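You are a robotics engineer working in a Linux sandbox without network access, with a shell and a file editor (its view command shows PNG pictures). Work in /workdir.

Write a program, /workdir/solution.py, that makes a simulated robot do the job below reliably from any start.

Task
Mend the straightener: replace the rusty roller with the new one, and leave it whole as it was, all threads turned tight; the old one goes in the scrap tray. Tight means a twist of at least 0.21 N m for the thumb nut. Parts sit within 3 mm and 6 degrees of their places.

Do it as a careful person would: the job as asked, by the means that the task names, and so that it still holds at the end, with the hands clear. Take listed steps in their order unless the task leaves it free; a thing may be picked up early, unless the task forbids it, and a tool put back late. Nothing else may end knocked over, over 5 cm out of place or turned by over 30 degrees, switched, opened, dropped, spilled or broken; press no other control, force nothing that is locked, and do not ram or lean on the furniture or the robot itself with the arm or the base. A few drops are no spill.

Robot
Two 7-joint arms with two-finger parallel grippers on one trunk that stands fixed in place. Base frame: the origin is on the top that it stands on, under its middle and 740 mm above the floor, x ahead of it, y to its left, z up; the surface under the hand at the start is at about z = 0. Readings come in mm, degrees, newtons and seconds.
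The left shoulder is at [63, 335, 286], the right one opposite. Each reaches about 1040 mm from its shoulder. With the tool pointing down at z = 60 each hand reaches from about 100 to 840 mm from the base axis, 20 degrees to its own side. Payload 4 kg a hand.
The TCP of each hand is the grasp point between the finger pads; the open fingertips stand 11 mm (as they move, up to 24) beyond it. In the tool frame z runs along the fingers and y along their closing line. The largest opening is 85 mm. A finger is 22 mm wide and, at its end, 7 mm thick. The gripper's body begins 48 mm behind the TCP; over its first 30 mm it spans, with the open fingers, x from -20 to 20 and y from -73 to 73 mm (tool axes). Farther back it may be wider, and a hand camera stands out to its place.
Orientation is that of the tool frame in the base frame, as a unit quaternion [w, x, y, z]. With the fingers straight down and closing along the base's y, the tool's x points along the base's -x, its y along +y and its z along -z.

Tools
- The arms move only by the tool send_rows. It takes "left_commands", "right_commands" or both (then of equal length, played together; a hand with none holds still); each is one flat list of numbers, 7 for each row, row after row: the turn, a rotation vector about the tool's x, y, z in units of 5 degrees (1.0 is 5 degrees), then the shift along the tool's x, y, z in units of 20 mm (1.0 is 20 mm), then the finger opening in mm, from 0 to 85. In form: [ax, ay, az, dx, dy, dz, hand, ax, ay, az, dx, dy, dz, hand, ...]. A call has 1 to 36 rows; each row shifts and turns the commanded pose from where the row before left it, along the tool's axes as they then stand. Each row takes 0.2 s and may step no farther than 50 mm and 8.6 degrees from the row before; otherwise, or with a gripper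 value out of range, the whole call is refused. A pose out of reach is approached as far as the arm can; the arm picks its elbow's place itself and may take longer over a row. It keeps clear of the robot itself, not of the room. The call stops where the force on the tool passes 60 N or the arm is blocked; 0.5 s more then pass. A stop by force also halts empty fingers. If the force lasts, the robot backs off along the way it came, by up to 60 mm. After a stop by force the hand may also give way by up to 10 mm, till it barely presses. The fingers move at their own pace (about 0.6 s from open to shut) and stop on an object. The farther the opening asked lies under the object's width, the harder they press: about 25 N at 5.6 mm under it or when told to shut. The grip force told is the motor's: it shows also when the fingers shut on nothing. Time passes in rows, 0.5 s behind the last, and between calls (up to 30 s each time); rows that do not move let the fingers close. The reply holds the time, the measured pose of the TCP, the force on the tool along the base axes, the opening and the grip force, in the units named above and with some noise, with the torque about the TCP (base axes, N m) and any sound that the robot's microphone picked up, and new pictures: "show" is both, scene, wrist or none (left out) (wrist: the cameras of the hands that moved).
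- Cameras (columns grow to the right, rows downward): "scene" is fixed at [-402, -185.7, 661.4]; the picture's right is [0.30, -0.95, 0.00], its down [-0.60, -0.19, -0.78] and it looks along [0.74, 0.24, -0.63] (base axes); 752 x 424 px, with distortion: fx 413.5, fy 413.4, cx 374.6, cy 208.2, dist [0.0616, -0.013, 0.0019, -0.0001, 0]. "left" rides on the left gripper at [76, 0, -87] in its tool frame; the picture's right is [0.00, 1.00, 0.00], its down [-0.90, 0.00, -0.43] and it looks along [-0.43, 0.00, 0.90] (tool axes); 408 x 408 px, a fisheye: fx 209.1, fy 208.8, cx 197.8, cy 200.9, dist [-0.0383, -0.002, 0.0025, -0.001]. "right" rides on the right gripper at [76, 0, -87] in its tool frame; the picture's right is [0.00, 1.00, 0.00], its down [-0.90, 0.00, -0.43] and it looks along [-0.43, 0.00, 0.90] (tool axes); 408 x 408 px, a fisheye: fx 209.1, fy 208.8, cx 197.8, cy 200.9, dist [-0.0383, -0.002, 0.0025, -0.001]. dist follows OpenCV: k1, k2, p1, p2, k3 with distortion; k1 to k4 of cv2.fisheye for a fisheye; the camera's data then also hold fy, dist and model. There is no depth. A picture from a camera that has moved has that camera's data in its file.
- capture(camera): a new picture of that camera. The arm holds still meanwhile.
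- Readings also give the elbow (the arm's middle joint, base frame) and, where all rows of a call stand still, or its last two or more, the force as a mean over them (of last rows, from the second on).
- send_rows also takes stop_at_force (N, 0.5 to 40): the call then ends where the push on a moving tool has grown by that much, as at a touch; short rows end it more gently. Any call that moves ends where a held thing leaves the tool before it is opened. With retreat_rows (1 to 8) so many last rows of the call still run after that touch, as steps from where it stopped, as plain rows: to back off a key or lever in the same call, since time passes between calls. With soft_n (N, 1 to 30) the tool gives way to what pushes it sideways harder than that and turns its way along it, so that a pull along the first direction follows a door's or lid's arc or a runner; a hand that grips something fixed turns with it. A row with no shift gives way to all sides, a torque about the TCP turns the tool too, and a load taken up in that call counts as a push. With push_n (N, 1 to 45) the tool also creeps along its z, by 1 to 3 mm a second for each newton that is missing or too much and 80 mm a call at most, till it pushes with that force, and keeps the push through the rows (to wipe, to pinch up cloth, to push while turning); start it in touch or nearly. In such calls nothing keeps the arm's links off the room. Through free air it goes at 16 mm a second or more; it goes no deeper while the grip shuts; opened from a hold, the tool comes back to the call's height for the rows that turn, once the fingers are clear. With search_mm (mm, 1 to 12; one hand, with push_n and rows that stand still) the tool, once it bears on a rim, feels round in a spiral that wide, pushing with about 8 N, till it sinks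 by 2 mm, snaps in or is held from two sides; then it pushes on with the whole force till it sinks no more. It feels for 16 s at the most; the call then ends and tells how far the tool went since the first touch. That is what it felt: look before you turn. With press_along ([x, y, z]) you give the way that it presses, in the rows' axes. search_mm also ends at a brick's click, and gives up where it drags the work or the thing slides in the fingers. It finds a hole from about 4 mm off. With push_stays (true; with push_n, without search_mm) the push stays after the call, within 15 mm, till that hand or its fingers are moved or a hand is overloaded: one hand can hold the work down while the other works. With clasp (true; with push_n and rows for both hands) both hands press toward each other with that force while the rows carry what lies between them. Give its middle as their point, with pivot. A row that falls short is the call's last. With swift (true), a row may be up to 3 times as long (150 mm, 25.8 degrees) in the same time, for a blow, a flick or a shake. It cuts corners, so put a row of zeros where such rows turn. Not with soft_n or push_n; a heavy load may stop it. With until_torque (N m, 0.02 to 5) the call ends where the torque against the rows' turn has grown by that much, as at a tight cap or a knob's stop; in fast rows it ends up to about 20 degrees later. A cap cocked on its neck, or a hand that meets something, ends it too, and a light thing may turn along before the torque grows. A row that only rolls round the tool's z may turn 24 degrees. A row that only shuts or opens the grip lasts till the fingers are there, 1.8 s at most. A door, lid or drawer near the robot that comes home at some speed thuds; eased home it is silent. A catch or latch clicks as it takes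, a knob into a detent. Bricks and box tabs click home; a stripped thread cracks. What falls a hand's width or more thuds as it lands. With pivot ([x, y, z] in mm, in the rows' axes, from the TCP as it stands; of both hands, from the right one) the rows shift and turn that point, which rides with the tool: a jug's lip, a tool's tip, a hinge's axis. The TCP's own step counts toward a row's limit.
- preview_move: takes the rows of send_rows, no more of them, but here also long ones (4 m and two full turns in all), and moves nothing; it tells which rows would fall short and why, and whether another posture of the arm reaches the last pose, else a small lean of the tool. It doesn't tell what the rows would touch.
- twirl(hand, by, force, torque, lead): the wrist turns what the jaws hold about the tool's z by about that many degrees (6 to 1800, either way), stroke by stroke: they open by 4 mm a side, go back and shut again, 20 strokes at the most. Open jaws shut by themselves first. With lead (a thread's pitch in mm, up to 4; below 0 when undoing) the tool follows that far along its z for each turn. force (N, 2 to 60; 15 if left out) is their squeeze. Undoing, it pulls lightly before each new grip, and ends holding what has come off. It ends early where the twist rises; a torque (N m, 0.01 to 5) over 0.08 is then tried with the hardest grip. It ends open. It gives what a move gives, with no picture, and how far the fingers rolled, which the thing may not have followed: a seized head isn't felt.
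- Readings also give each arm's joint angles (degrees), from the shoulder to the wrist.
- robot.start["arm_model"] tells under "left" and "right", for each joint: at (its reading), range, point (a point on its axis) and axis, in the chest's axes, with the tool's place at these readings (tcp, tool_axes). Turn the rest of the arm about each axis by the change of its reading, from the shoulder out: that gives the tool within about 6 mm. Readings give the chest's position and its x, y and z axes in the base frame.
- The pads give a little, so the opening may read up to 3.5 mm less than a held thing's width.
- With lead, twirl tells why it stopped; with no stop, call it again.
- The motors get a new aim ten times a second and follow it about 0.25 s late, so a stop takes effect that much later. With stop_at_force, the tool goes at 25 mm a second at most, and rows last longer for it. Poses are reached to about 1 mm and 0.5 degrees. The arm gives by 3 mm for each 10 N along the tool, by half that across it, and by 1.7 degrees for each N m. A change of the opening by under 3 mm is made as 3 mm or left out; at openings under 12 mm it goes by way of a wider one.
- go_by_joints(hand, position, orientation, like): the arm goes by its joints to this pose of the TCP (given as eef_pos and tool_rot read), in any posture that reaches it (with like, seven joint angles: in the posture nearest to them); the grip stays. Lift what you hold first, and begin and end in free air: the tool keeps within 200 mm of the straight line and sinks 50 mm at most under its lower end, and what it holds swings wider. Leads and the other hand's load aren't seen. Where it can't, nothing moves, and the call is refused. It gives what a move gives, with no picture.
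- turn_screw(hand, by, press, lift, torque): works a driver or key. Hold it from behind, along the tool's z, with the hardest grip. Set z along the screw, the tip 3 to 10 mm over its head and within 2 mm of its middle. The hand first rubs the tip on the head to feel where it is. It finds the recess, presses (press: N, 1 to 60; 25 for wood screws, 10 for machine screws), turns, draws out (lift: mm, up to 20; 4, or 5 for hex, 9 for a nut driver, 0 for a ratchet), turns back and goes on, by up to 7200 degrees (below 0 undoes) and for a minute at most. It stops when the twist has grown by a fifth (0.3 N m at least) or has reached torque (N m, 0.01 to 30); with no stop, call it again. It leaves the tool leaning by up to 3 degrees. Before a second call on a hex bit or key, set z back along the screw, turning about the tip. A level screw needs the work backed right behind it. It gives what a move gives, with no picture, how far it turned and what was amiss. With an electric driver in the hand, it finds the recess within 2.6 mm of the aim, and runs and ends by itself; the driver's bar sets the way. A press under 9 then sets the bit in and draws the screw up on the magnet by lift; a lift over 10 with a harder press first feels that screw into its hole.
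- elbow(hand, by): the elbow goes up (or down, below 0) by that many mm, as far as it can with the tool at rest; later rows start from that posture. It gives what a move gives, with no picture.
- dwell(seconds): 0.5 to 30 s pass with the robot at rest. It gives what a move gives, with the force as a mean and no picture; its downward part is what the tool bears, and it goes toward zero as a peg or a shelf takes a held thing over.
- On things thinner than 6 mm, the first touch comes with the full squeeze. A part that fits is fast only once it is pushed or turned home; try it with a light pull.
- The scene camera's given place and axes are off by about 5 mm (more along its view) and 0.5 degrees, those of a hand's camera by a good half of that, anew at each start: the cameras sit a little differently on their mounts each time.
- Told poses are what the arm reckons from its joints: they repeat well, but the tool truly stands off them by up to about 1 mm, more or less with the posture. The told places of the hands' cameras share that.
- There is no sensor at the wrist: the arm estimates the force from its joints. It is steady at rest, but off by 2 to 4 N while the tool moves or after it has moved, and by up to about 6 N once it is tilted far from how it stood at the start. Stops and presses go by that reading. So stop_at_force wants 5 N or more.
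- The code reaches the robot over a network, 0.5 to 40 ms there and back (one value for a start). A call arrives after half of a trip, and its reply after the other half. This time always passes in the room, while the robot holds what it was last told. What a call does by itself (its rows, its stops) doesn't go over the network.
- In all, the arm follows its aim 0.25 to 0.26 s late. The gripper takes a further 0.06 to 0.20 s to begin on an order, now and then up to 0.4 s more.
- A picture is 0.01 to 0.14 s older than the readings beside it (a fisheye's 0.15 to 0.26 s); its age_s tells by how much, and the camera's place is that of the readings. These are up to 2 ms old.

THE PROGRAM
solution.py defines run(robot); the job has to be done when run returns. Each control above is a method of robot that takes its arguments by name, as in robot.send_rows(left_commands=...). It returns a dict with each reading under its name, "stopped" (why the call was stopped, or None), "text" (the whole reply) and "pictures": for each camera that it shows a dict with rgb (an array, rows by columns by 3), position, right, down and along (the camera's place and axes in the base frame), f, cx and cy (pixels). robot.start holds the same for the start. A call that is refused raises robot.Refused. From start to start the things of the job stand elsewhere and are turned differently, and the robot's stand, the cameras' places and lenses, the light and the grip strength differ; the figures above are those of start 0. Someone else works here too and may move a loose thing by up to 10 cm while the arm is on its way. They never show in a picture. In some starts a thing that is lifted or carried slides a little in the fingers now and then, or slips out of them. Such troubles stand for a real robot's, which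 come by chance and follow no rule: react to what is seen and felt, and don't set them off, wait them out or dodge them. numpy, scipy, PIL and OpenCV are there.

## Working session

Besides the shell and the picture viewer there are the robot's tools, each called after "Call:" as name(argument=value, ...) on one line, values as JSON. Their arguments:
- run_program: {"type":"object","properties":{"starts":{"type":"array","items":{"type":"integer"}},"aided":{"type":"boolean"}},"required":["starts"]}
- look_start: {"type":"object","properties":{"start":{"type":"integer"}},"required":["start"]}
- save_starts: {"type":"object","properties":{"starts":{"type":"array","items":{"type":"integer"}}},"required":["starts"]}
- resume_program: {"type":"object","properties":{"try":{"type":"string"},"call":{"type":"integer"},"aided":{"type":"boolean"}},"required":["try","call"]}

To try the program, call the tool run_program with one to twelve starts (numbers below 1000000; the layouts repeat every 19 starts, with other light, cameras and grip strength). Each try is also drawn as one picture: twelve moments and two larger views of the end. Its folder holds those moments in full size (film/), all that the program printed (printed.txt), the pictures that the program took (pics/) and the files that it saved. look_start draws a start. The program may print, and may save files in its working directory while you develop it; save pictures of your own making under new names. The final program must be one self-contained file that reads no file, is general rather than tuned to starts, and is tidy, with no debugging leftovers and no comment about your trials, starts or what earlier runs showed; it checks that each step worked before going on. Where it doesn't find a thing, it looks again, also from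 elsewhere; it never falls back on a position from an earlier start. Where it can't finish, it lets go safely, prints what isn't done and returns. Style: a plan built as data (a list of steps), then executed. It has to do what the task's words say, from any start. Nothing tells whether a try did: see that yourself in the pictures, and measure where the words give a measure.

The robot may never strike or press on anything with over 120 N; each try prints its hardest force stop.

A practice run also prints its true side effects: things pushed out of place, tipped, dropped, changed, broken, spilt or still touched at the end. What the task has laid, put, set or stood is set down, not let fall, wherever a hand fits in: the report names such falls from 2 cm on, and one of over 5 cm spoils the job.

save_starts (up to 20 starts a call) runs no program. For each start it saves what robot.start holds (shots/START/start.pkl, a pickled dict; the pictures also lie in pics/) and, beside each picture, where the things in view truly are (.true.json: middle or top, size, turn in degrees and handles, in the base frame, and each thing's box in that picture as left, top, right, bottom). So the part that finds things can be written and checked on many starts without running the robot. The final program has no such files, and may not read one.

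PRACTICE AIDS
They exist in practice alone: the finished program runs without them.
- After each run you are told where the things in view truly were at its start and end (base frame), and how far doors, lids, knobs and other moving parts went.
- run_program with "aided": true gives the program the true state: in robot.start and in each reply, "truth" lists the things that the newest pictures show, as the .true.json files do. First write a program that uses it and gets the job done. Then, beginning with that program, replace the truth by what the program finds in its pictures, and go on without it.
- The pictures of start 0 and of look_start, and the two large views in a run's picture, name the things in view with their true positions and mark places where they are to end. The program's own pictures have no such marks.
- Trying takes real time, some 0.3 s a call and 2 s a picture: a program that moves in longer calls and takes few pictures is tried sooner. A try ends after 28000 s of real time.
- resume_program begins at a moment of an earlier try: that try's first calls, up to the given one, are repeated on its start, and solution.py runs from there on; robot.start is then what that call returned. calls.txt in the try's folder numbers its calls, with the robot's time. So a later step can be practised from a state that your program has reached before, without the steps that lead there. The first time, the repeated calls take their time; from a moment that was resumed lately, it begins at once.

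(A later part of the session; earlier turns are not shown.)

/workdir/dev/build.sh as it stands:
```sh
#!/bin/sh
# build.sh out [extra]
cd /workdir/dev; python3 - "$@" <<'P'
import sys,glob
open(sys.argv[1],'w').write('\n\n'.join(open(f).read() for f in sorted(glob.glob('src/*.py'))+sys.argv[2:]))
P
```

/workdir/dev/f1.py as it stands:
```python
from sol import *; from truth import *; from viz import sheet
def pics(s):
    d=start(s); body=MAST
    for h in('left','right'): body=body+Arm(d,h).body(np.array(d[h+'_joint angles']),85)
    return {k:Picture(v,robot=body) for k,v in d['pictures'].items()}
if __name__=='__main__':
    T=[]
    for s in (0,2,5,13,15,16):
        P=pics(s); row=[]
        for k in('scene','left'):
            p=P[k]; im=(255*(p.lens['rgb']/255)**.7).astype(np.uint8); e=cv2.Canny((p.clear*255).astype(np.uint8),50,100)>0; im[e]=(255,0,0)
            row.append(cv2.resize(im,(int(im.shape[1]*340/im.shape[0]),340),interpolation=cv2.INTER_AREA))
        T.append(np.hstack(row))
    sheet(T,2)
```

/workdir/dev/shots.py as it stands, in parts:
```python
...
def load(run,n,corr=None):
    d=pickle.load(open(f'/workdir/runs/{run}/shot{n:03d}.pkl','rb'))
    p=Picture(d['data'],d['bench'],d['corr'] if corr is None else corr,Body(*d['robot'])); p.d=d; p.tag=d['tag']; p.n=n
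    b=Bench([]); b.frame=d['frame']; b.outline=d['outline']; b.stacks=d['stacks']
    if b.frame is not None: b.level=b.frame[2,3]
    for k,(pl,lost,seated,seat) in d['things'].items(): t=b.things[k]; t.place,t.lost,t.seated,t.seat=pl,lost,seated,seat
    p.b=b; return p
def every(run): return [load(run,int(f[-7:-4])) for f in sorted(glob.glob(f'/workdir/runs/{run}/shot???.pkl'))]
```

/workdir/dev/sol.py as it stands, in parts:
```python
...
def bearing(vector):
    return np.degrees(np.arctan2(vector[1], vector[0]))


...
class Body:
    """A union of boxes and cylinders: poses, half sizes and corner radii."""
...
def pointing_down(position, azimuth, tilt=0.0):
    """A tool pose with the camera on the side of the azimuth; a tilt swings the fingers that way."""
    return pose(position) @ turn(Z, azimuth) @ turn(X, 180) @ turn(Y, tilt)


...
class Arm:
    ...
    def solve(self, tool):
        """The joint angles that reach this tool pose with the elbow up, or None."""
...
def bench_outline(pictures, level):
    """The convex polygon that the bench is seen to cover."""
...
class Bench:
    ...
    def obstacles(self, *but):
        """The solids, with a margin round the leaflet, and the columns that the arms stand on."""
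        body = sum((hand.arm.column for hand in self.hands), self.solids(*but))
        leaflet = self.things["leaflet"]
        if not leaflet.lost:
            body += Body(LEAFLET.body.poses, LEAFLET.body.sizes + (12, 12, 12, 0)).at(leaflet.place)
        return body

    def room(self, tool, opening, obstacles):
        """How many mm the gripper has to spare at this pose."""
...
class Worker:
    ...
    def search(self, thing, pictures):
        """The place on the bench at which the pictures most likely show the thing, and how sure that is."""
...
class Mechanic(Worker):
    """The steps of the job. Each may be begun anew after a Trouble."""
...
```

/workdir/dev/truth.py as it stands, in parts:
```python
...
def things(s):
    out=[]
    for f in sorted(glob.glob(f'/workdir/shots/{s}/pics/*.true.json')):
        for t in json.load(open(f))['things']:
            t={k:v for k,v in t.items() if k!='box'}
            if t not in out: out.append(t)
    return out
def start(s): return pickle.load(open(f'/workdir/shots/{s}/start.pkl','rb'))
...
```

```bash
cd /workdir/dev && cat src/70_job.py; cat debug.py; cat ed.py
```

```text
# ---------------------------------------------------------------- looking and moving

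SURE = 0.55
SURVEY_HEIGHT = 400.0
MOST_TURNS = 11
SNUG, TIGHT = 0.35, 0.55    # N m as read; the readings stray by up to 0.2


class Worker:
    """The robot at the bench: it looks, travels, takes things and sets them down."""

    def __init__(self, robot):
        readings = dict(robot.start)
        self.robot = robot
        self.hands = [Hand(robot, side, readings) for side in ("left", "right")]
        self.bench = Bench(self.hands)
        self.things = self.bench.things
        self.bench_colours, self.corrections = {}, {}   # for each camera

    def picture(self, camera, data=None):
        data = data or self.robot.capture(camera=camera)["pictures"][camera]
        picture = Picture(data, self.bench_colours.get(camera, USUAL_BENCH), self.corrections.get(camera, np.eye(4)),
                          self.hands[0].body + self.hands[1].body + MAST)
        if self.bench.frame is not None and camera not in self.bench_colours:
            points = apply(self.bench.frame, grid(spread(300, 25), spread(150, 25), [0]))
            points = points[picture.shows(points, self.bench.solids())]
            if len(points) > 30:
                self.bench_colours[camera] = picture.bench = np.median(picture.at(picture.chroma, points), 0)
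        return picture

    def look(self, hand):
        hand.rest()
        return self.picture(hand.side)

    def park(self, hand, *targets):
        """Take the hand out of the other one's way to the straightener and to the targets."""
        if self.bench.frame is not None:
            targets += tuple(apply(self.bench.frame, [(-130, 0, 0), (130, 0, 0)]))
        for tool in self.bench.parking(hand, targets):
            if self.go(hand, tool):
                hand.parked = True
                return
        raise Trouble(f"the {hand.side} arm finds no place to wait")

    def go(self, hand, target):
        """Take a clear way to a pose in free air; return whether there was one."""
        for start, end in self.bench.routes(hand, target):
            hand.move(start)
            try:
                hand.swing(end, hand.arm.solve(end))
            except self.robot.Refused:
                continue
            hand.move(target)
            return True
        return False

    def travel(self, hand, target):
        """Go to a pose in free air, once the other arm is out of the way."""
        if target is None:
            raise Trouble(f"the {hand.side} arm can't get there")
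        other, hand.parked = self.bench.other(hand), False
        if not (other.parked and self.go(hand, target)):
            self.park(other, target[:3, 3], hand.aim[:3, 3])
            if not self.go(hand, target):
                raise Trouble(f"the {hand.side} arm finds no clear way")

    def viewpoints(self, point, height):
        """Hands and poses from which to search: over the point first, then farther and farther from it."""
        cells = grid(np.arange(-150, 900, 280), np.arange(-700, 701, 280), [0])
        cells = cells[depth_inside(self.bench.outline, cells) > 0]
        for over in [point, *sorted(cells, key=lambda cell: norm(cell - point))]:
            hand = min(self.hands, key=lambda each: abs(norm(over - each.arm.foot) - 480) + 200 * each.parked)
            tool = self.bench.viewpoint(hand, over, height)
            if tool is not None:
                yield hand, tool

    def sight(self, thing, picture, reach=12.0):
        """Note just where the picture shows the thing; return whether it is about where it should be."""
        place, sure = find_near(thing.kind, picture, thing.place, self.bench.solids(thing), reach)
        thing.lost = sure < SURE
        if not thing.lost:
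            thing.place = place
        return not thing.lost

    def search(self, thing, pictures):
        """The place on the bench at which the pictures most likely show the thing, and how sure that is."""
        bench, blockers = self.bench, self.bench.solids(thing)
        if thing.kind in PATTERNS:
            return find_large(thing.kind, pictures, bench.level, blockers)
        cells = grid(*(axis[::5] for axis in MAP_AXES), [bench.level])
        places = [pose(cell) for cell in cells[depth_inside(bench.outline, cells) > -20]]
        return find_small(thing.kind, pictures, places, blockers)

    def find(self, thing, pictures=()):
        """Search for a thing in the pictures at hand, then from one viewpoint after another."""
        last = self.bench.frame if thing.place is None else thing.place
        viewpoints = self.viewpoints(last[:3, 3], SURVEY_HEIGHT if thing.kind in PATTERNS else 200)
        place, sure = self.search(thing, pictures) if pictures else (None, 0.0)
        while sure < SURE:
            hand, tool = next(viewpoints, (None, None))
            if hand is None:
                raise Trouble(f"the {thing.name} is nowhere to be seen")
            self.travel(hand, tool)
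            place, sure = self.search(thing, [self.look(hand), self.picture("scene")])
        thing.place, thing.lost = place, False

    def approach(self, hand, thing, grip):
        """Come over the thing with open fingers and see where it is; return the pose to grasp it at."""
        for _ in range(3):
            believed = thing.place
            tool = self.bench.stance(hand, thing, believed, grip)
            if tool is None:
                raise Trouble(f"the {thing.name} is out of the hand's reach")
            self.travel(hand, backed_off(tool, thing.kind.lift))
            if not self.sight(thing, self.look(hand)):
                raise Trouble(f"the {thing.name} is not where it was")
            if apart(believed, thing.place) < 6:
                if thing.kind is PLATE:
                    return thing.place @ inverse(grip)
                return pose(thing.place[:3, 3] - believed[:3, 3]) @ tool
        raise Trouble(f"the {thing.name} does not keep still")

    def grasp(self, hand, thing, tool):
        """Go down round the thing and shut the fingers on it."""
        kind = thing.kind
        hand.move(backed_off(tool, kind.lift))
        short = hand.feel(tool, force=8)
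        if short is not None:
            if short > 3:
                thing.lost = not thing.seated
                raise Trouble(f"the fingers met something on their way round the {thing.name}")
            hand.move(backed_off(tool, short + 1.5))
        hand.set_opening(kind.width - kind.squeeze)
        if abs(hand.gap - kind.width + 0.5) > 3.2:
            thing.lost = not thing.seated
            raise Trouble(f"the fingers missed the {thing.name}")
        hand.held, hand.grip = thing, inverse(hand.tool) @ thing.place
        hand.grip[1, 3] = 0

    def measure_grip(self, hand):
        """See just where between the fingers the thing is."""
        thing = hand.held
        picture = self.look(hand)
        place, sure = find_near(thing.kind, picture, thing.place, self.bench.solids(thing), 3.0)
        if sure > 0.4:
            hand.grip = inverse(hand.tool) @ place
        return picture

    def take(self, hand, thing, grip):
        """Pick the thing up and lift it clear."""
        hand.set_opening(thing.kind.opening)
        tool = self.approach(hand, thing, grip)
        if thing.seated and thing.kind is not WASHER:
            thing.seat = thing.place
        self.grasp(hand, thing, tool)
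        self.measure_grip(hand)
        self.lift(hand)

    def lift(self, hand):
        thing = hand.held
        if hand.follow(straight_line(hand.aim, backed_off(hand.aim, thing.kind.lift), 5, 2), stop_at_force=25):
            raise Trouble(f"the {thing.name} sticks")
        thing.seated = False

    def hover(self, hand, place):
        """Carry the held thing over a place; return the pose to put it there, and a picture."""
        thing = hand.held
        tool = self.bench.stance(hand, thing, place, hand.grip)
        if tool is None:
            raise Trouble(f"the hand can't bring the {thing.name} there")
        self.travel(hand, backed_off(tool, thing.kind.lift))
        before = hand.grip
        picture = self.measure_grip(hand)
        return tool @ before @ pose(rotation=(inverse(before) @ hand.grip)[:3, :3] if thing.kind is not PLATE else np.eye(3)) @ inverse(hand.grip), picture

    def release(self, hand, place):
        """Let go, back off and see that the thing has stayed at about this place."""
        thing, hand.held = hand.held, None
        thing.place = place
        hand.follow([thing.kind.opening, *straight_line(hand.aim, backed_off(hand.aim, thing.kind.lift), 15, 2)])
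        if not self.sight(thing, self.look(hand)):
            raise Trouble(f"the {thing.name} did not stay where it was put")

    def set_down(self, hand, holds=()):
        """Stand the held thing on a free part of the bench, from where these holds can take it again."""
        thing = hand.held
        place = self.bench.free_spot(thing, [(hand, hand.grip), *holds])
        tool, picture = self.hover(hand, place)
        short = hand.feel(tool, force=7, beyond=8)
        self.release(hand, place)

    def fetch(self, thing, target, tilts):
        """Get the thing into a hand that can bring it to the target, by way of the bench if need be."""
        if thing.lost:
            self.find(thing)
        here = self.bench.holds(thing, thing.place, UPRIGHT if thing.seated else ANY_TILT)
        there = self.bench.holds(thing, target, tilts)
        if not here or not there:
            raise Trouble(f"no hand can move the {thing.name}")
        both = here.keys() & there.keys()
        hand, grip = there[min(both or there)]
        if not both:
            helper, first_grip = here[min(here)]
            self.take(helper, thing, first_grip)
            self.set_down(helper, [(hand, grip)])
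        self.take(hand, thing, grip)
        return hand


# ---------------------------------------------------------------- the steps of the job

class Mechanic(Worker):
    """The steps of the job. Each may be begun anew after a Trouble."""

    def overview(self):
        """Raise both hands, and find the straightener and the extent of the bench."""
        bench, plate = self.bench, self.things["plate"]
        for hand in self.hands:
            hand.move(shift(z=max(SURVEY_HEIGHT - hand.aim[2, 3], 0)) @ hand.aim)
        pictures = [*map(self.look, self.hands), self.picture("scene")]
        bench.outline = bench_outline(pictures, bench.level)
        viewpoints = self.viewpoints(350 * X, SURVEY_HEIGHT)
        place, sure = find_large(PLATE, pictures, bench.level + PLATE_SEAT)
        while sure < 0.4:
            hand, tool = next(viewpoints, (None, None))
            if hand is None:
                raise Trouble("the straightener is nowhere to be seen")
            self.travel(hand, tool)
            pictures.append(self.look(hand))
            place, sure = find_large(PLATE, pictures, bench.level + PLATE_SEAT)
        plate.place, plate.lost = place, False
        bench.frame = place @ shift(z=-PLATE_SEAT)
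        self.pictures = pictures

    def survey(self):
        """From high over the straightener, see which way round it is and where the leaflet stands."""
        bench, plate = self.bench, self.things["plate"]
        middle = plate.place[:3, 3]
        hand = min(self.hands, key=lambda each: abs(norm(middle - each.arm.foot) - 470))
        outward = bearing(middle - hand.arm.foot)
        side = np.sign(wrap(bearing(hand.aim[:3, 0]) - bearing(hand.aim[:3, 3] - hand.arm.foot)))
        overhead = []
        for twist in (135, 45):
            self.travel(hand, bench.viewpoint(hand, middle, SURVEY_HEIGHT, [outward + side * twist]))
            overhead.append(self.look(hand))
        self.pictures = [*overhead, self.picture("scene"), *self.pictures]
        bench.outline = bench_outline(self.pictures, bench.level)

        place, _ = find_large(PLATE, overhead, bench.level + PLATE_SEAT)
        studs = np.column_stack([STUDS, [12, 12]])
        place = min((place, place @ turn(Z, 180)), key=lambda each: sum(
            picture.at(picture.likeness("yellow"), apply(each, studs)).sum() for picture in overhead))
        self.place_straightener(place @ shift(z=-PLATE_SEAT))
        self.find(self.things["leaflet"], self.pictures)
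        nuts = self.things["first nut"], self.things["second nut"]
        ease = {each: min(bench.best_turner(each, nut)[1] - abs(norm(nut.seat[:3, 3] - each.arm.foot) - 450) / 10
                          for nut in nuts) + 10 * (each is hand) for each in self.hands}
        self.hands.sort(key=ease.get, reverse=True)

    def place_straightener(self, frame):
        self.bench.frame, self.bench.level = frame, frame[2, 3]
        seats = {"plate": (0, 0, PLATE_SEAT)}
        for which, stud in zip(("first", "second"), STUDS):
            seats[f"{which} washer"], seats[f"{which} nut"] = (*stud, PLATE_TOP), (*stud, WASHER_TOP)
        for name, thing in self.things.items():
            if name in seats:
                thing.place = thing.seat = frame @ shift(*seats[name])
                thing.seated, thing.lost = True, False
            elif not thing.lost:
                thing.place = shift(z=frame[2, 3] - thing.place[2, 3]) @ thing.place

    def measure(self):
        """Feel the straightener's height, then learn its place and the hand camera's error from all sides."""
        bench, hand, plate = self.bench, self.hands[0], self.things["plate"]
        top = apply(plate.place, PLATE.height * Z)
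        outward = bearing(top - hand.arm.foot)
        side = np.sign(wrap(bearing(hand.aim[:3, 0]) - outward))
        pictures = []
        for twist, along in ((130, 60), (50, -60), (-50, 60), (-130, -60)):
            azimuths = outward + side * twist + np.array([-15, 0, 15])
            tool = bench.viewpoint(hand, apply(plate.place, along * X), 150, azimuths)
            if tool is not None:
                self.travel(hand, tool)
                pictures.append(self.look(hand))
        hand.set_opening(0)
        self.travel(hand, bench.viewpoint(hand, top, 150, bearing(hand.aim[:3, 0]) + np.arange(-30, 31, 15)))
        touch = pose(top + finger_reach(0) * Z, hand.aim[:3, :3])
        higher = hand.feel(touch, force=7, beyond=18, slow=15)
        hand.move(backed_off(hand.aim, 30))
        if higher is None or higher > 20:
            raise Trouble("the plate's handle is not where it was seen")
        place = shift(z=higher) @ plate.place

        def places_for(values):
            return [picture.camera @ inverse(picture.told @ motion(values[:6])) @ nudged(place, values[6:])
                    for picture in pictures]

        values = fit_outlines(PLATE, pictures, places_for, (3, 3, 3, 0.4, 0.4, 0.4, 5, 5, 0, 0, 0, 3),
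                              bench.solids(plate), (7, 5, 3, 2, 2))
        qualities = [Outline(picture, PLATE, seen, bench.solids(plate)).quality()
                     for picture, seen in zip(pictures, places_for(values))]
< truncated lines 302-303 >
...e Trouble("the views of the plate do not agree")
        self.corrections[hand.side] = motion(values[:6])
        self.place_straightener(nudged(place, values[6:]) @ shift(z=-PLATE_SEAT))
        self.pictures = pictures + self.pictures

    def take_stock(self):
        """Find the tray and the new roller, and keep room free for the plate."""
        for name in ("tray", "new roller"):
            self.find(self.things[name], self.pictures)
        plate = self.things["plate"]
        self.bench.reserved = PLATE.body.at(self.bench.free_spot(plate, [self.easiest_hold(plate)]))

    def easiest_hold(self, thing):
        holds = self.bench.holds(thing, thing.place, UPRIGHT if thing.seated else ANY_TILT)
        if not holds:
            raise Trouble(f"no hand can take the {thing.name}")
        return holds[min(holds)]

    def sight_nut(self, nut, pictures, freedom):
        """Where on its stud the pictures show the nut."""
        guesses = [nut.seat @ shift(z=rise) @ turn(Z, spin) for rise in (0, 3, 6, 9) for spin in (0, 15, 30)]
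        place, sure = max((refine(NUT, pictures, guess, self.bench.solids(nut), freedom) for guess in guesses),
                          key=lambda result: result[1])
        if sure < SURE:
            raise Trouble(f"the {nut.name} is not seen on its stud")
        return place

    def unscrew(self, name):
        """Turn a nut off its stud, stroke by stroke under a light pull, and stand it on the bench."""
        nut, hand = self.things[name], self.hands[0]
        if not nut.seated:
            return
        grip = NUT.grip(self.bench.best_turner(hand, nut)[0])
        first, last = self.bench.stroke(hand, nut, grip)
        sweep = last - first
        if sweep < 20:
            raise Trouble(f"there is no room to turn the {name}")
        hand.set_opening(NUT.opening)
        self.travel(hand, backed_off(holding(nut.seat, grip, first + sweep / 2), NUT.lift))
        pictures = []
        for degrees in (sweep / 2, -sweep):
            hand.follow(turning(hand.aim, nut.seat, degrees))
            pictures.append(self.look(hand))
        nut.place = self.sight_nut(nut, pictures, (2, 2, 3, 0, 0, 20))
        for thing in (nut, self.things[name.replace("nut", "washer")]):
            thing.place = nut.place if thing is nut else thing.place
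            thing.seat = shift(*nut.place[:2, 3], thing.seat[2, 3])

        start = holding(nut.place, grip, first)
        self.grasp(hand, nut, start)
        hand.held = None
        for _ in range(int(MOST_TURNS * 360 / sweep)):
            height, pulled = hand.tool[2, 3], backed_off(start, 4.5)
            hand.follow([pulled, *turning(pulled, nut.seat, sweep)])
            if hand.tool[2, 3] - height > 3:
                hand.held = nut
                self.lift(hand)
                self.set_down(hand)
                return
            start = backed_off(start, THREAD_PITCH * sweep / 360)
            self.grip_anew(hand, nut, start, sweep)
        raise Trouble(f"the {name} does not come off")

    def grip_anew(self, hand, nut, start, degrees):
        """Let go of a nut that has been turned so far from the start, roll back and take it again."""
        end = turned(start, nut.seat, degrees)
        hand.follow([end, NUT.opening, *turning(end, nut.seat, -degrees), NUT.width - NUT.squeeze])
        if abs(hand.gap - NUT.width) > 4:
            nut.seated, nut.lost = False, True
            raise Trouble(f"the {nut.name} is gone from its stud")

    def take_off(self, name):
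        thing = self.things[name]
        if thing.seated:
            hand, grip = self.easiest_hold(thing)
            self.take(hand, thing, grip)
            self.set_down(hand)

    def find_rust(self):
        """See which of the rollers is the rusty one."""
        bench, hand = self.bench, self.hands[0]
        self.travel(hand, bench.viewpoint(hand, bench.frame[:3, 3], 150))
        picture = self.look(hand)

        def rustiness(pin):
            tops = apply(bench.frame @ shift(*pin), rim(circle(17), ROLLER_TOP, 1)[:, 0])
            tops = tops[picture.shows(tops, bench.solids())]
            return np.median(picture.at(picture.chroma, tops) @ (1, -1)) if len(tops) else -1.0

        *sound, rusty = sorted(PINS, key=rustiness)
        print([rustiness(pin) for pin in PINS])
        if rustiness(rusty) < rustiness(sound[-1]) + 0.15:
            raise Trouble("no roller looks rusty")
        bench.stacks = sound
        for name, height in (("rusty roller", BASE_TOP), ("collar", ROLLER_TOP)):
            thing = self.things[name]
            thing.place = thing.seat = bench.frame @ shift(*rusty, height)
            thing.seated, thing.lost = True, False

    def scrap(self):
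        """Stand the rusty roller in the middle of the tray."""
        roller, tray = self.things["rusty roller"], self.things["tray"]
        hand = self.fetch(roller, tray.place @ shift(z=TRAY_FLOOR), ANY_TILT)
        self.things["new roller"].seat = roller.seat
        place = tray.place @ shift(z=TRAY_FLOOR)
        tool, picture = self.hover(hand, place)
        self.sight(tray, picture)
        tray.lost = False
        hand.feel(tool, force=7, beyond=8)
        self.release(hand, place)

    def lower_onto_seat(self, hand, tool, depth, slack):
        """Lower the held part over its pin or stud, trying round about if it lands on top."""
        offsets = [(0, 0, 0)] + [apply(turn(Z, angle), radius * X)
                                 for radius, step in ((1.6, 60), (3.2, 36)) for angle in range(0, 360, step)]
        short = depth
        for offset in offsets:
            trial = pose(offset) @ tool
            hand.move(backed_off(trial, short + 5))
            short = hand.feel(trial, force=9, beyond=6, slow=short + 5)
            if short is None:
                break
            if short < slack:
                return backed_off(trial, short)
            hand.move(backed_off(hand.aim, 5))
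        raise Trouble(f"the {hand.held.name} does not go onto its seat")

    def fit(self, name):
        """Put a part on its seat."""
        thing = self.things[name]
        hand = self.fetch(thing, thing.seat, UPRIGHT)
        tool, _ = self.hover(hand, thing.seat)
        top = self.bench.level + (STUD_TOP if thing.kind in (PLATE, WASHER) else PIN_TOP)
        self.lower_onto_seat(hand, tool, top - thing.seat[2, 3], slack=3)
        self.release(hand, thing.seat)
        thing.seated = True

    def screw_on(self, name):
        """Start a nut on its stud, run it down and tighten it."""
        nut = self.things[name]
        entry = nut.seat @ shift(z=THREAD_LENGTH)
        hand = self.fetch(nut, entry, [self.bench.best_turner(self.hands[0], nut)[0]])
        grip = NUT.grip(self.bench.best_turner(hand, nut)[0])
        last, first = self.bench.stroke(hand, nut, grip)
        sweep = last - first
        self.travel(hand, backed_off(holding(entry, grip, first + sweep / 2), 20))
        hand.follow(turning(hand.aim, entry, -sweep / 2))
        self.measure_grip(hand)
        start = self.lower_onto_seat(hand, holding(entry, hand.grip, first), 3, slack=4)
        height, pressed = hand.tool[2, 3], backed_off(start, -2.5)
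        hand.follow([pressed, *turning(pressed, entry, sweep)], until_torque=SNUG)
        hand.move(backed_off(hand.aim, 6))
        if hand.tool[2, 3] - height > 2:
            raise Trouble(f"the {name} has not caught the thread")
        hand.held, nut.seated = None, True
        start = holding(entry, grip, first)
        snug = False
        for _ in range(int(MOST_TURNS * 360 / -sweep) + 4):
            done = sweep / 2 + wrap(bearing(hand.aim[:3, 0]) - first - sweep / 2)
            start = backed_off(start, THREAD_PITCH * done / 360)
            self.grip_anew(hand, nut, start, done)
            if snug and hand.follow(turning(start, entry, max(sweep, -60), pace=2.5), until_torque=TIGHT):
                break
            if not snug:
                pressed = backed_off(start, THREAD_PITCH * sweep / 720)
                snug = hand.follow([pressed, *turning(pressed, entry, sweep, pace=15)], until_torque=SNUG)
            else:
                snug = False
        else:
            raise Trouble(f"the {name} does not get tight")
        hand.follow([NUT.opening, *straight_line(hand.aim, backed_off(hand.aim, NUT.lift), 15, 2)])
        nut.place = self.sight_nut(nut, [self.look(hand)], (0, 0, 5, 0, 0, 20))
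        print("nut rise", nut.place[2, 3] - nut.seat[2, 3])

    def clear_hands(self):
        for hand in self.hands:
            if not hand.parked:
                self.park(hand)


# ---------------------------------------------------------------- the plan

PLAN = [
    ("find the straightener", Mechanic.overview),
    ("survey the bench", Mechanic.survey),
    ("measure the straightener", Mechanic.measure),
    ("find the tray and the new roller", Mechanic.take_stock),
    ("unscrew the first nut", Mechanic.unscrew, "first nut"),
    ("take off the first washer", Mechanic.take_off, "first washer"),
    ("unscrew the second nut", Mechanic.unscrew, "second nut"),
    ("take off the second washer", Mechanic.take_off, "second washer"),
    ("take off the plate", Mechanic.take_off, "plate"),
    ("find the rusty roller", Mechanic.find_rust),
    ("take off its collar", Mechanic.take_off, "collar"),
    ("put the rusty roller in the scrap tray", Mechanic.scrap),
    ("fit the new roller", Mechanic.fit, "new roller"),
    ("put the collar back", Mechanic.fit, "collar"),
    ("put the plate back", Mechanic.fit, "plate"),
    ("put the first washer back", Mechanic.fit, "first washer"),
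    ("put the second washer back", Mechanic.fit, "second washer"),
    ("screw the first nut tight", Mechanic.screw_on, "first nut"),
    ("screw the second nut tight", Mechanic.screw_on, "second nut"),
    ("take the hands clear", Mechanic.clear_hands),
]


def run(robot):
    mechanic = Mechanic(robot)
    for number, (title, action, *arguments) in enumerate(PLAN):
        print("STEP", title)
        action(mechanic, *arguments)
# ---- dev only
import pickle as _pk, time as _time, traceback as _tb, sys as _sys
np.set_printoptions(suppress=True,linewidth=220,precision=2)
_T0=_time.process_time()
class _Spy:
    def __init__(s,r): s._r=r; s.start=r.start; s.Refused=r.Refused; s.n=0; s.truth=r.start.get('truth'); s.last=dict(r.start)
    def __getattr__(s,n):
        f=getattr(s._r,n)
        def g(**k):
            try: r=f(**k)
            except s.Refused as e:
                print('   REFUSED',n,e); raise
            s.n+=1
            if 'truth' in r and r.get('pictures'): s.truth=r['truth']
            s.last.update(r)
            if n in('capture','dwell','preview_move'): return r
            h=k.get('hand') or ('left' if 'left_commands' in k else 'right')
            ex={a:b for a,b in r.items() if not a.startswith(('left_','right_','chest')) and a not in('text','pictures','truth','t') and b is not None and 'allow a turn' not in a and not a.startswith('stopped in')}
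            fr=_sys._getframe(1); names=[]
            while fr and len(names)<3:
                if fr.f_code.co_name not in('follow','g','w','swing'): names.append(fr.f_code.co_name)
                fr=fr.f_back
            print(f'  #{s.n}',r.get('t'),h[0],n[:2],'<'.join(names[:2]),*[r.get(h+'_'+a) for a in('eef_pos','force')],r[h+'_ft_torque'][2],r[h+'_finger_gap'],np.round(r[h+'_joint angles']).astype(int).tolist(),str(ex).replace("the force on the tool changed by as much as was asked; the commanded pose now lies on the row's line, as far along as the tool got",'touch').replace('the torque grew by the amount asked; the commanded pose is now the measured one','torque')[:330] if ex else '')
            return r
        return g
_shots=[0]
def _wrap(cls,name,after):
    f=getattr(cls,name)
    def w(self,*a,**k):
        r=f(self,*a,**k); after(self,r,*a,**k); return r
    setattr(cls,name,w)
def _pic(self,p,camera,data=None):
    fr=_sys._getframe(2); names=[]
    while fr and len(names)<4:
        if fr.f_code.co_name not in('w','look'): names.append(fr.f_code.co_name)
        fr=fr.f_back
    p.n=_shots[0]; _shots[0]+=1
    d=dict(data=dict(p.lens),camera=camera,tag='<'.join(names),bench=p.bench,corr=inverse(p.told)@p.camera,robot=(p.robot.poses,p.robot.sizes),truth=self.robot.truth,frame=self.bench.frame,outline=self.bench.outline,stacks=self.bench.stacks,
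           things={n:(t.place,t.lost,t.seated,t.seat) for n,t in self.things.items()},hands={h.side:(h.tool,h.gap,h.held and h.held.name,h.grip) for h in self.hands},call=self.robot.n)
    _pk.dump(d,open(f'shot{p.n:03d}.pkl','wb')); print(f'  shot {p.n}',camera,d['tag'])
_wrap(Worker,'picture',_pic)
_NAMES={'nut':'thumb nut','washer':'black washer','plate':'bridge plate','tray':'scrap tray','new roller':'roller','rusty roller':'rusty roller','leaflet':'leaflet','collar':'collar'}
def _true(self,thing):
    n=[v for k,v in _NAMES.items() if k in thing.name][0]
    T=[t for t in self.robot.truth or [] if t['name']==n or n=='collar' and n in t['name']]
    if not T or thing.place is None: return ''
    t=min(T,key=lambda t:norm(np.array(t['centre'][:2])-thing.place[:2,3]))
    return f"err {thing.place[:3,3]-[*t['centre'][:2],t['foot_top_z'][0]]} tilt {t.get('tilt')}"
_fn=find_near
def find_near(kind,picture,place,blockers,reach=12.0):
    r=_fn(kind,picture,place,blockers,reach)
    if _sys._getframe(1).f_code.co_name not in('find_small','<listcomp>'): print('    near',kind.colour,'moved',r[0][:3,3]-place[:3,3],'sure %.2f'%r[1])
    return r
_fl=find_large
def find_large(kind,*a,**k):
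    r=_fl(kind,*a,**k); print('    large',kind.colour,r[0][:3,3],round(bearing(r[0][:3,0]),1),'sure %.2f'%r[1]); return r
_wrap(Worker,'sight',lambda s,r,thing,*a,**k:print('    sight',thing.name,r,thing.place[:3,3],_true(s,thing)))
_wrap(Worker,'find',lambda s,r,thing,*a,**k:print('    found',thing.name,thing.place[:3,3],_true(s,thing)))
_wrap(Hand,'feel',lambda s,r,*a,**k:r is not None and print('    short %.2f'%r))
_wrap(Mechanic,'measure',lambda s,r:print('    frame',s.bench.frame[:3,3],bearing(s.bench.frame[:3,0]),_true(s,s.things['plate']),{k:(v[:3,3],rotation_between(np.eye(4),v)) for k,v in s.corrections.items()},[(h.side[0],*map(int,s.bench.best_turner(h,s.things[n]))) for h in s.hands for n in('first nut','second nut')]))
_wrap(Mechanic,'sight_nut',lambda s,r,nut,*a:print('    nut',r[:3,3]-nut.seat[:3,3]))
_run=run
def run(robot):
    try: _run(_Spy(robot))
    except Exception: print(_tb.format_exc())
    print(' '*1500)
    print('cpu',round(_time.process_time()-_T0,1))
def edit(f,*pairs):
    f='/workdir/dev/src/'+f if not f.startswith('/') else f
    s=open(f).read()
    for p in pairs:
        if len(p)==2:
            assert s.count(p[0])==1,(s.count(p[0]),p[0]); s=s.replace(*p)
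        else:
            a=s.index(p[0]); b=s.index(p[1],a) if p[1] else len(s); s=s[:a]+p[2]+s[b:]
    open(f,'w').write(s)
```

```bash
cd /workdir/dev && cat shots.py show.py && sed -n 298,306p src/70_job.py && cat ../runs/013_start7/printed.txt | cut -c1-220 | head -40
```

```text
from sol import *; from viz import *; import pickle,glob,time,sys
np.set_printoptions(suppress=True,linewidth=200,precision=2)
def load(run,n,corr=None):
    d=pickle.load(open(f'/workdir/runs/{run}/shot{n:03d}.pkl','rb'))
    p=Picture(d['data'],d['bench'],d['corr'] if corr is None else corr,Body(*d['robot'])); p.d=d; p.tag=d['tag']; p.n=n
    b=Bench([]); b.frame=d['frame']; b.outline=d['outline']; b.stacks=d['stacks']
    if b.frame is not None: b.level=b.frame[2,3]
    for k,(pl,lost,seated,seat) in d['things'].items(): t=b.things[k]; t.place,t.lost,t.seated,t.seat=pl,lost,seated,seat
    p.b=b; return p
def every(run): return [load(run,int(f[-7:-4])) for f in sorted(glob.glob(f'/workdir/runs/{run}/shot???.pkl'))]
from shots import *
# show.py run n:thing ...   (thing may be empty for whole picture)
tiles=[]; size=380; cols=5
for a in sys.argv[1:]:
    if a.startswith('size='): size=int(a[5:]); cols=1900//size; continue
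    if '_start' in a: run=a; continue
    n,_,name=a.partition(':'); p=load(run,int(n)); b=p.b
    if not name:
        outs=[Outline(p,t.kind,t.place,b.solids(t)) for t in b.things.values() if not t.lost]
        if b.outline is not None:
            class O: pixels=p.project(np.vstack([np.linspace([*a,0],[*c,0],30) for a,c in zip(b.outline,np.roll(b.outline,1,0))]))
            outs.append(O)
        h,w=p.rgb.shape[:2]; tiles.append(draw(p,outs,size,half=w/2,centre=np.array([w/2,h/2]),text=f'{run} {n} {p.tag[:30]}')); continue
    t=[t for k,t in b.things.items() if k.replace(' ','').startswith(name)][0]
    x,q=find_near(t.kind,p,t.place,b.solids(t)); o=Outline(p,t.kind,x,b.solids(t))
    pts=apply(x,t.kind.skin); pts=pts[p.shows(pts,b.solids(t)+t.kind.body.at(x))]
    tiles.append(draw(p,[o],size,text='%s %s %s\n%.2f q%.2f c%.2f s%.2f %s'%(run,n,p.tag[:25],q,o.quality(),colour_match(t.kind,p,x,b.solids(t)),o.share,np.median(p.at(p.chroma,pts),0)-p.bench if len(pts) else '')))
sheet(tiles,min(cols,len(tiles)))
        values = fit_outlines(PLATE, pictures, places_for, (3, 3, 3, 0.4, 0.4, 0.4, 5, 5, 0, 0, 0, 3),
                              bench.solids(plate), (7, 5, 3, 2, 2))
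        qualities = [Outline(picture, PLATE, seen, bench.solids(plate)).quality()
                     for picture, seen in zip(pictures, places_for(values))]
        if len(qualities) < 2 or min(qualities) < SURE:
            raise Trouble("the views of the plate do not agree")
        self.corrections[hand.side] = motion(values[:6])
        self.place_straightener(nudged(place, values[6:]) @ shift(z=-PLATE_SEAT))
        self.pictures = pictures + self.pictures
STEP find the straightener
  #1 1.5 l se move<overview [492.0, 230.8, 400.9] [0.7, 0.1, -0.3] -0.14 85.1 [-15, 24, -47, 67, 17, 96, 153] 
  #2 2.5 r se move<overview [402.9, -222.3, 400.1] [-2.2, -0.4, -1.3] 0.07 85.1 [-13, 8, -36, 82, 5, 91, 157] 
  shot 0 left overview<run<run<<module>
  shot 1 right overview<run<run<<module>
  shot 2 scene overview<run<run<<module>
    large yellow [419.05 -24.69  55.5 ] 175.3 sure 0.90
STEP survey the bench
Traceback (most recent call last):
  File "solution.py", line 1621, in run
    try: _run(_Spy(robot))
         ~~~~^^^^^^^^^^^^^
  File "solution.py", line 1555, in run
    action(mechanic, *arguments)
    ~~~~~~^^^^^^^^^^^^^^^^^^^^^^
  File "solution.py", line 1286, in survey
    self.travel(hand, bench.viewpoint(hand, middle, SURVEY_HEIGHT, [outward + side * twist]))
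    ~~~~~~~~~~~^^^^^^^^^^^^^^^^^^^^^^^^^^^^^^^^^^^^^^^^^^^^^^^^^^^^^^^^^^^^^^^^^^^^^^^^^^^^^^
  File "solution.py", line 1102, in travel
    raise Trouble(f"the {hand.side} arm can't get there")
<run_path>.Trouble: the right arm can't get there

                                                                                                                                                                                                                            
cpu 0.5
```

```bash
cd /workdir/dev && cat truth.py; python3 -c "
import pickle
s=pickle.load(open('../shots/7/start.pkl','rb'))
print(s.keys())
"; cat ../shots/7/pics/*scene*.true.json | head -c 3500
```

```text
import json,pickle,glob
def things(s):
    out=[]
    for f in sorted(glob.glob(f'/workdir/shots/{s}/pics/*.true.json')):
        for t in json.load(open(f))['things']:
            t={k:v for k,v in t.items() if k!='box'}
            if t not in out: out.append(t)
    return out
def start(s): return pickle.load(open(f'/workdir/shots/{s}/start.pkl','rb'))
if __name__=='__main__':
    for s in range(19):
        d=start(s)
        print('==',s,d['left_eef_pos'],d['right_eef_pos'],d['pictures']['scene']['position'],d['chest position'])
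        for t in sorted(things(s),key=lambda t:t['name']):
            if t['name'] in('scrap','black washer'):continue
            print('  ',t['name'],[int(x) for x in t.get('centre',t.get('top'))],[int(x) for x in t['size']],int(t['yaw']),t.get('tilt'),t.get('foot_top_z'))
dict_keys(['stopped', 'text', 't', 'left_eef_pos', 'left_tool_rot', 'left_force', 'left_ft_torque', 'left_finger_gap', 'left_grasp_force', 'left_joint angles', 'left_elbow', 'right_eef_pos', 'right_tool_rot', 'right_force', 'right_ft_torque', 'right_finger_gap', 'right_grasp_force', 'right_joint angles', 'right_elbow', 'chest position', 'chest axes', 'pictures', 'arm_model'])
{"time_s": 0.0, "things": [{"name": "roller", "centre": [488.0, -43.0, 31.0], "size": [40.0, 40.0, 30.0], "yaw": 176.0, "tilt": 0, "foot_top_z": [16.0, 46.0]}, {"name": "roller", "centre": [414.0, -38.0, 31.0], "size": [40.0, 40.0, 30.0], "yaw": 176.0, "tilt": 0, "foot_top_z": [16.0, 46.0]}, {"name": "roller", "centre": [340.0, -32.0, 31.0], "size": [40.0, 40.0, 30.0], "yaw": 176.0, "tilt": 0, "foot_top_z": [16.0, 46.0]}, {"name": "roller", "centre": [282.0, 95.0, 11.0], "size": [40.0, 40.0, 30.0], "yaw": -90.0, "tilt": 0, "foot_top_z": [-4.0, 26.0], "box": [380, 343, 404, 374]}, {"name": "roller", "centre": [380.0, 9.0, 31.0], "size": [40.0, 40.0, 30.0], "yaw": 176.0, "tilt": 0, "foot_top_z": [16.0, 46.0], "box": [391, 279, 406, 301]}, {"name": "bridge plate", "centre": [415.0, -16.0, 72.0], "size": [256.0, 76.0, 34.0], "yaw": 176.0, "tilt": 1, "foot_top_z": [55.0, 90.0], "box": [355, 207, 460, 323]}, {"name": "black washer", "centre": [529.0, -2.0, 66.0], "size": [24.0, 24.0, 5.0], "yaw": 176.0, "tilt": 1, "foot_top_z": [64.0, 69.0], "box": [359, 220, 371, 226]}, {"name": "black washer", "centre": [305.0, 14.0, 66.0], "size":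 [24.0, 24.0, 5.0], "yaw": 176.0, "tilt": 1, "foot_top_z": [64.0, 69.0], "box": [418, 307, 433, 315]}, {"name": "thumb nut", "centre": [529.0, -2.0, 84.0], "size": [33.0, 33.0, 28.0], "yaw": -174.0, "tilt": 0, "foot_top_z": [70.0, 97.0], "box": [357, 206, 374, 224]}, {"name": "thumb nut", "centre": [305.0, 14.0, 85.0], "size": [33.0, 33.0, 28.0], "yaw": 103.0, "tilt": 0, "foot_top_z": [71.0, 98.0], "box": [415, 290, 437, 312]}, {"name": "rusty roller", "centre": [454.0, 3.0, 31.0], "size": [40.0, 40.0, 30.0], "yaw": 176.0, "tilt": 0, "foot_top_z": [16.0, 46.0], "box": [373, 251, 387, 272]}, {"name": "scrap", "top": [721.0, -143.0, 0.0], "size": [124.0, 104.0], "yaw": -148.0}, {"name": "leaflet", "centre": [387.0, -250.0, 128.0], "size": [420.0, 193.0, 265.0], "yaw": 171.0, "tilt": 0, "foot_top_z": [-4.0, 261.0], "box": [417, 77, 655, 343]}]}
```

```bash
cd /workdir/dev && cat > state.py <<'E'
# rebuild a Mechanic from a saved shot
from shots import *
import truth,re
class FakeRobot:
    class Refused(Exception): pass
def mech(run,n):
    s=int(re.search(r'start(\d+)',run).group(1))
    r=FakeRobot()
    try: r.start=pickle.load(open(f'/workdir/runs/{run}/start0.pkl','rb'))
    except Exception: r.start=truth.start(s if s<38 else s%19)
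    m=Mechanic(r); p=load(run,n); d=p.d; b=m.bench
    b.frame=d['frame']; b.outline=d['outline']; b.stacks=d['stacks']
    if b.frame is not None: b.level=b.frame[2,3]
    for k,(pl,lost,seated,seat) in d['things'].items(): t=b.things[k]; t.place,t.lost,t.seated,t.seat=pl,lost,seated,seat
    m.hands.sort(key=lambda h:list(d['hands']).index(h.side))
    if 'readings' in d: m.hands[0].readings.update(d['readings'])
    for h in m.hands:
        tool,gap,held,grip=d['hands'][h.side]; h.aim=tool; h.opening=gap; h.held=held and b.things[held]; h.grip=grip
    if 'reserved' in d: b.reserved=Body(*d['reserved'])
    m.p=p
    return m
E
./build.sh sol.py; cat > t.py <<'E'
from state import *
m=mech('013_start7',2); b=m.bench
pics=every('013_start7'); b.outline=bench_outline(pics,-4); print(b.outline.T)
h=m.hands[1]; print(h.side)
mid=np.array([419.05,-24.69,55.5]); outward=bearing(mid-h.arm.foot)
for tw in (135,45,-45,-135):
  for z in (400,480,560):
    t=pointing_down([*mid[:2],z],outward+tw); print(tw,z,b.room(t,85,b.obstacles()),h.arm.solve(t))
print(h.arm.limits.T)
E
python3 t.py
```

```text
[[1000.  976.  968.  904.  840.  352.  272.  264.  264.  632.  672.  976.  984. 1000.]
 [ 112.  288.  312.  320.  320.  272.  168.  144.  112.  -88.  -88.  -16.    8.   80.]]
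right
135 400 -110.1533963485477 [ 40.19  22.15   0.    61.69   0.01  96.16 135.16]
135 480 -110.1533963485477 None
135 560 -110.1533963485477 None
45 400 -82.06094713446655 [40.2  22.15  0.   61.69  0.01 96.16 45.15]
45 480 -82.06094713446655 None
45 560 -82.06094713446655 None
-45 400 -110.15339634854766 [ 40.2   22.16   0.    61.67   0.01  96.17 -44.85]
-45 480 -110.15339634854766 None
-45 560 -110.15339634854766 None
-135 400 -133.80433075986946 [  40.19   22.16    0.     61.67    0.01   96.17 -134.84]
-135 480 -133.80433075986946 None
-135 560 -133.80433075986946 None
[[-175. -126. -175.    2. -175. -117. -175.]
 [ 175.  126.  175.  145.  175.  117.  175.]]
```

```bash
cd /workdir/dev && cat viz.py && cat f2.py && python3 show.py size=620 013_start7 0 1 2
```

```text
import cv2,numpy as np
def draw(pic,outs,size=260,half=None,text='',centre=None):
    px=np.vstack([o.pixels for o in outs]) if outs else np.zeros((0,2))
    if len(px)==0: px=np.array([[0,0],[408,408.]])
    c=(px.min(0)+px.max(0))/2 if centre is None else centre; half=half or (np.ptp(px,axis=0).max()/2+10); k=size/2/half
    M=np.array([[k,0,size/2-k*c[0]],[0,k,size/2-k*c[1]]])
    im=cv2.warpAffine(np.asarray(pic.lens['rgb']),M,(size,size),flags=cv2.INTER_CUBIC).astype(float)
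    im=(255*(im/max(np.percentile(im,99.5),1)).clip(0,1)**.7).astype(np.uint8)
    for o in outs:
        for p in o.pixels@M[:,:2].T+M[:,2]: cv2.circle(im,(int(p[0]*16),int(p[1]*16)),12,(255,0,0),-1,cv2.LINE_AA,4)
    for i,t in enumerate(text.split('\n')): cv2.putText(im,t,(2,12+13*i),0,.42,(0,255,0),1,cv2.LINE_AA)
    return im
def sheet(tiles,cols,f='/workdir/dev/v.png'):
    tiles=list(tiles)+[tiles[0]*0]*(-len(tiles)%cols)
    cv2.imwrite(f,np.vstack([np.hstack(tiles[i:i+cols]) for i in range(0,len(tiles),cols)])[...,::-1])
from f1 import *; from col import allthings; import time,sys
np.set_printoptions(suppress=True,linewidth=200,precision=2)
for s in range(int(sys.argv[1]),int(sys.argv[2])):
    P=list(pics(s).values()); T={t['name']:t for t in allthings(s)}; t0=time.time(); out=[]
    def rep(n,pl,q,mod=180):
        t=T.get(n)
        if t is None: out.append(f'{n[:5]} ? {pl[:2,3].round()} {q:.2f}'); return
        e=pl[:2,3]-t['centre'][:2]; out.append(f"{n[:5]} {norm(e):5.1f} {(bearing(pl[:3,0])-t['yaw']+mod/2)%mod-mod/2:5.1f} q{q:.2f}")
    pl,q=find_large(PLATE,P,PLATE_SEAT-4); rep('bridge plate',pl,q)
    F=pl@shift(z=-PLATE_SEAT); bl=FRAME.at(F)+PLATE.body.at(pl)
    for p in P: p.take_bench_colour(apply(F,grid(spread(300,25),spread(150,25),[0])),bl)
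    pl,q=find_large(LEAFLET,P,-4,bl); rep('leaflet',pl,q,360); bl=bl+LEAFLET.body.at(pl)
    pl,q=find_large(TRAY,P,-4,bl); rep('scrap tray',pl,q)
    H=bench_outline(P,-4); m=from_above(P,'bench',-4); im=np.dstack([(m*100+128).astype(np.uint8)]*3); cv2.polylines(im,[((H-[-400,-1000])/8)[:,::-1].astype(np.int32)],True,(255,0,0)); cv2.putText(im,str(s),(2,12),0,.4,(0,255,0)); cv2.imwrite(f'/tmp/h{s:02d}.png',im[...,::-1]); out.append(str(depth_inside(H,F[None,:3,3]).round()))
    print(s,' | '.join(out),*[p.bench for p in P],round(time.time()-t0,1),flush=True)
```

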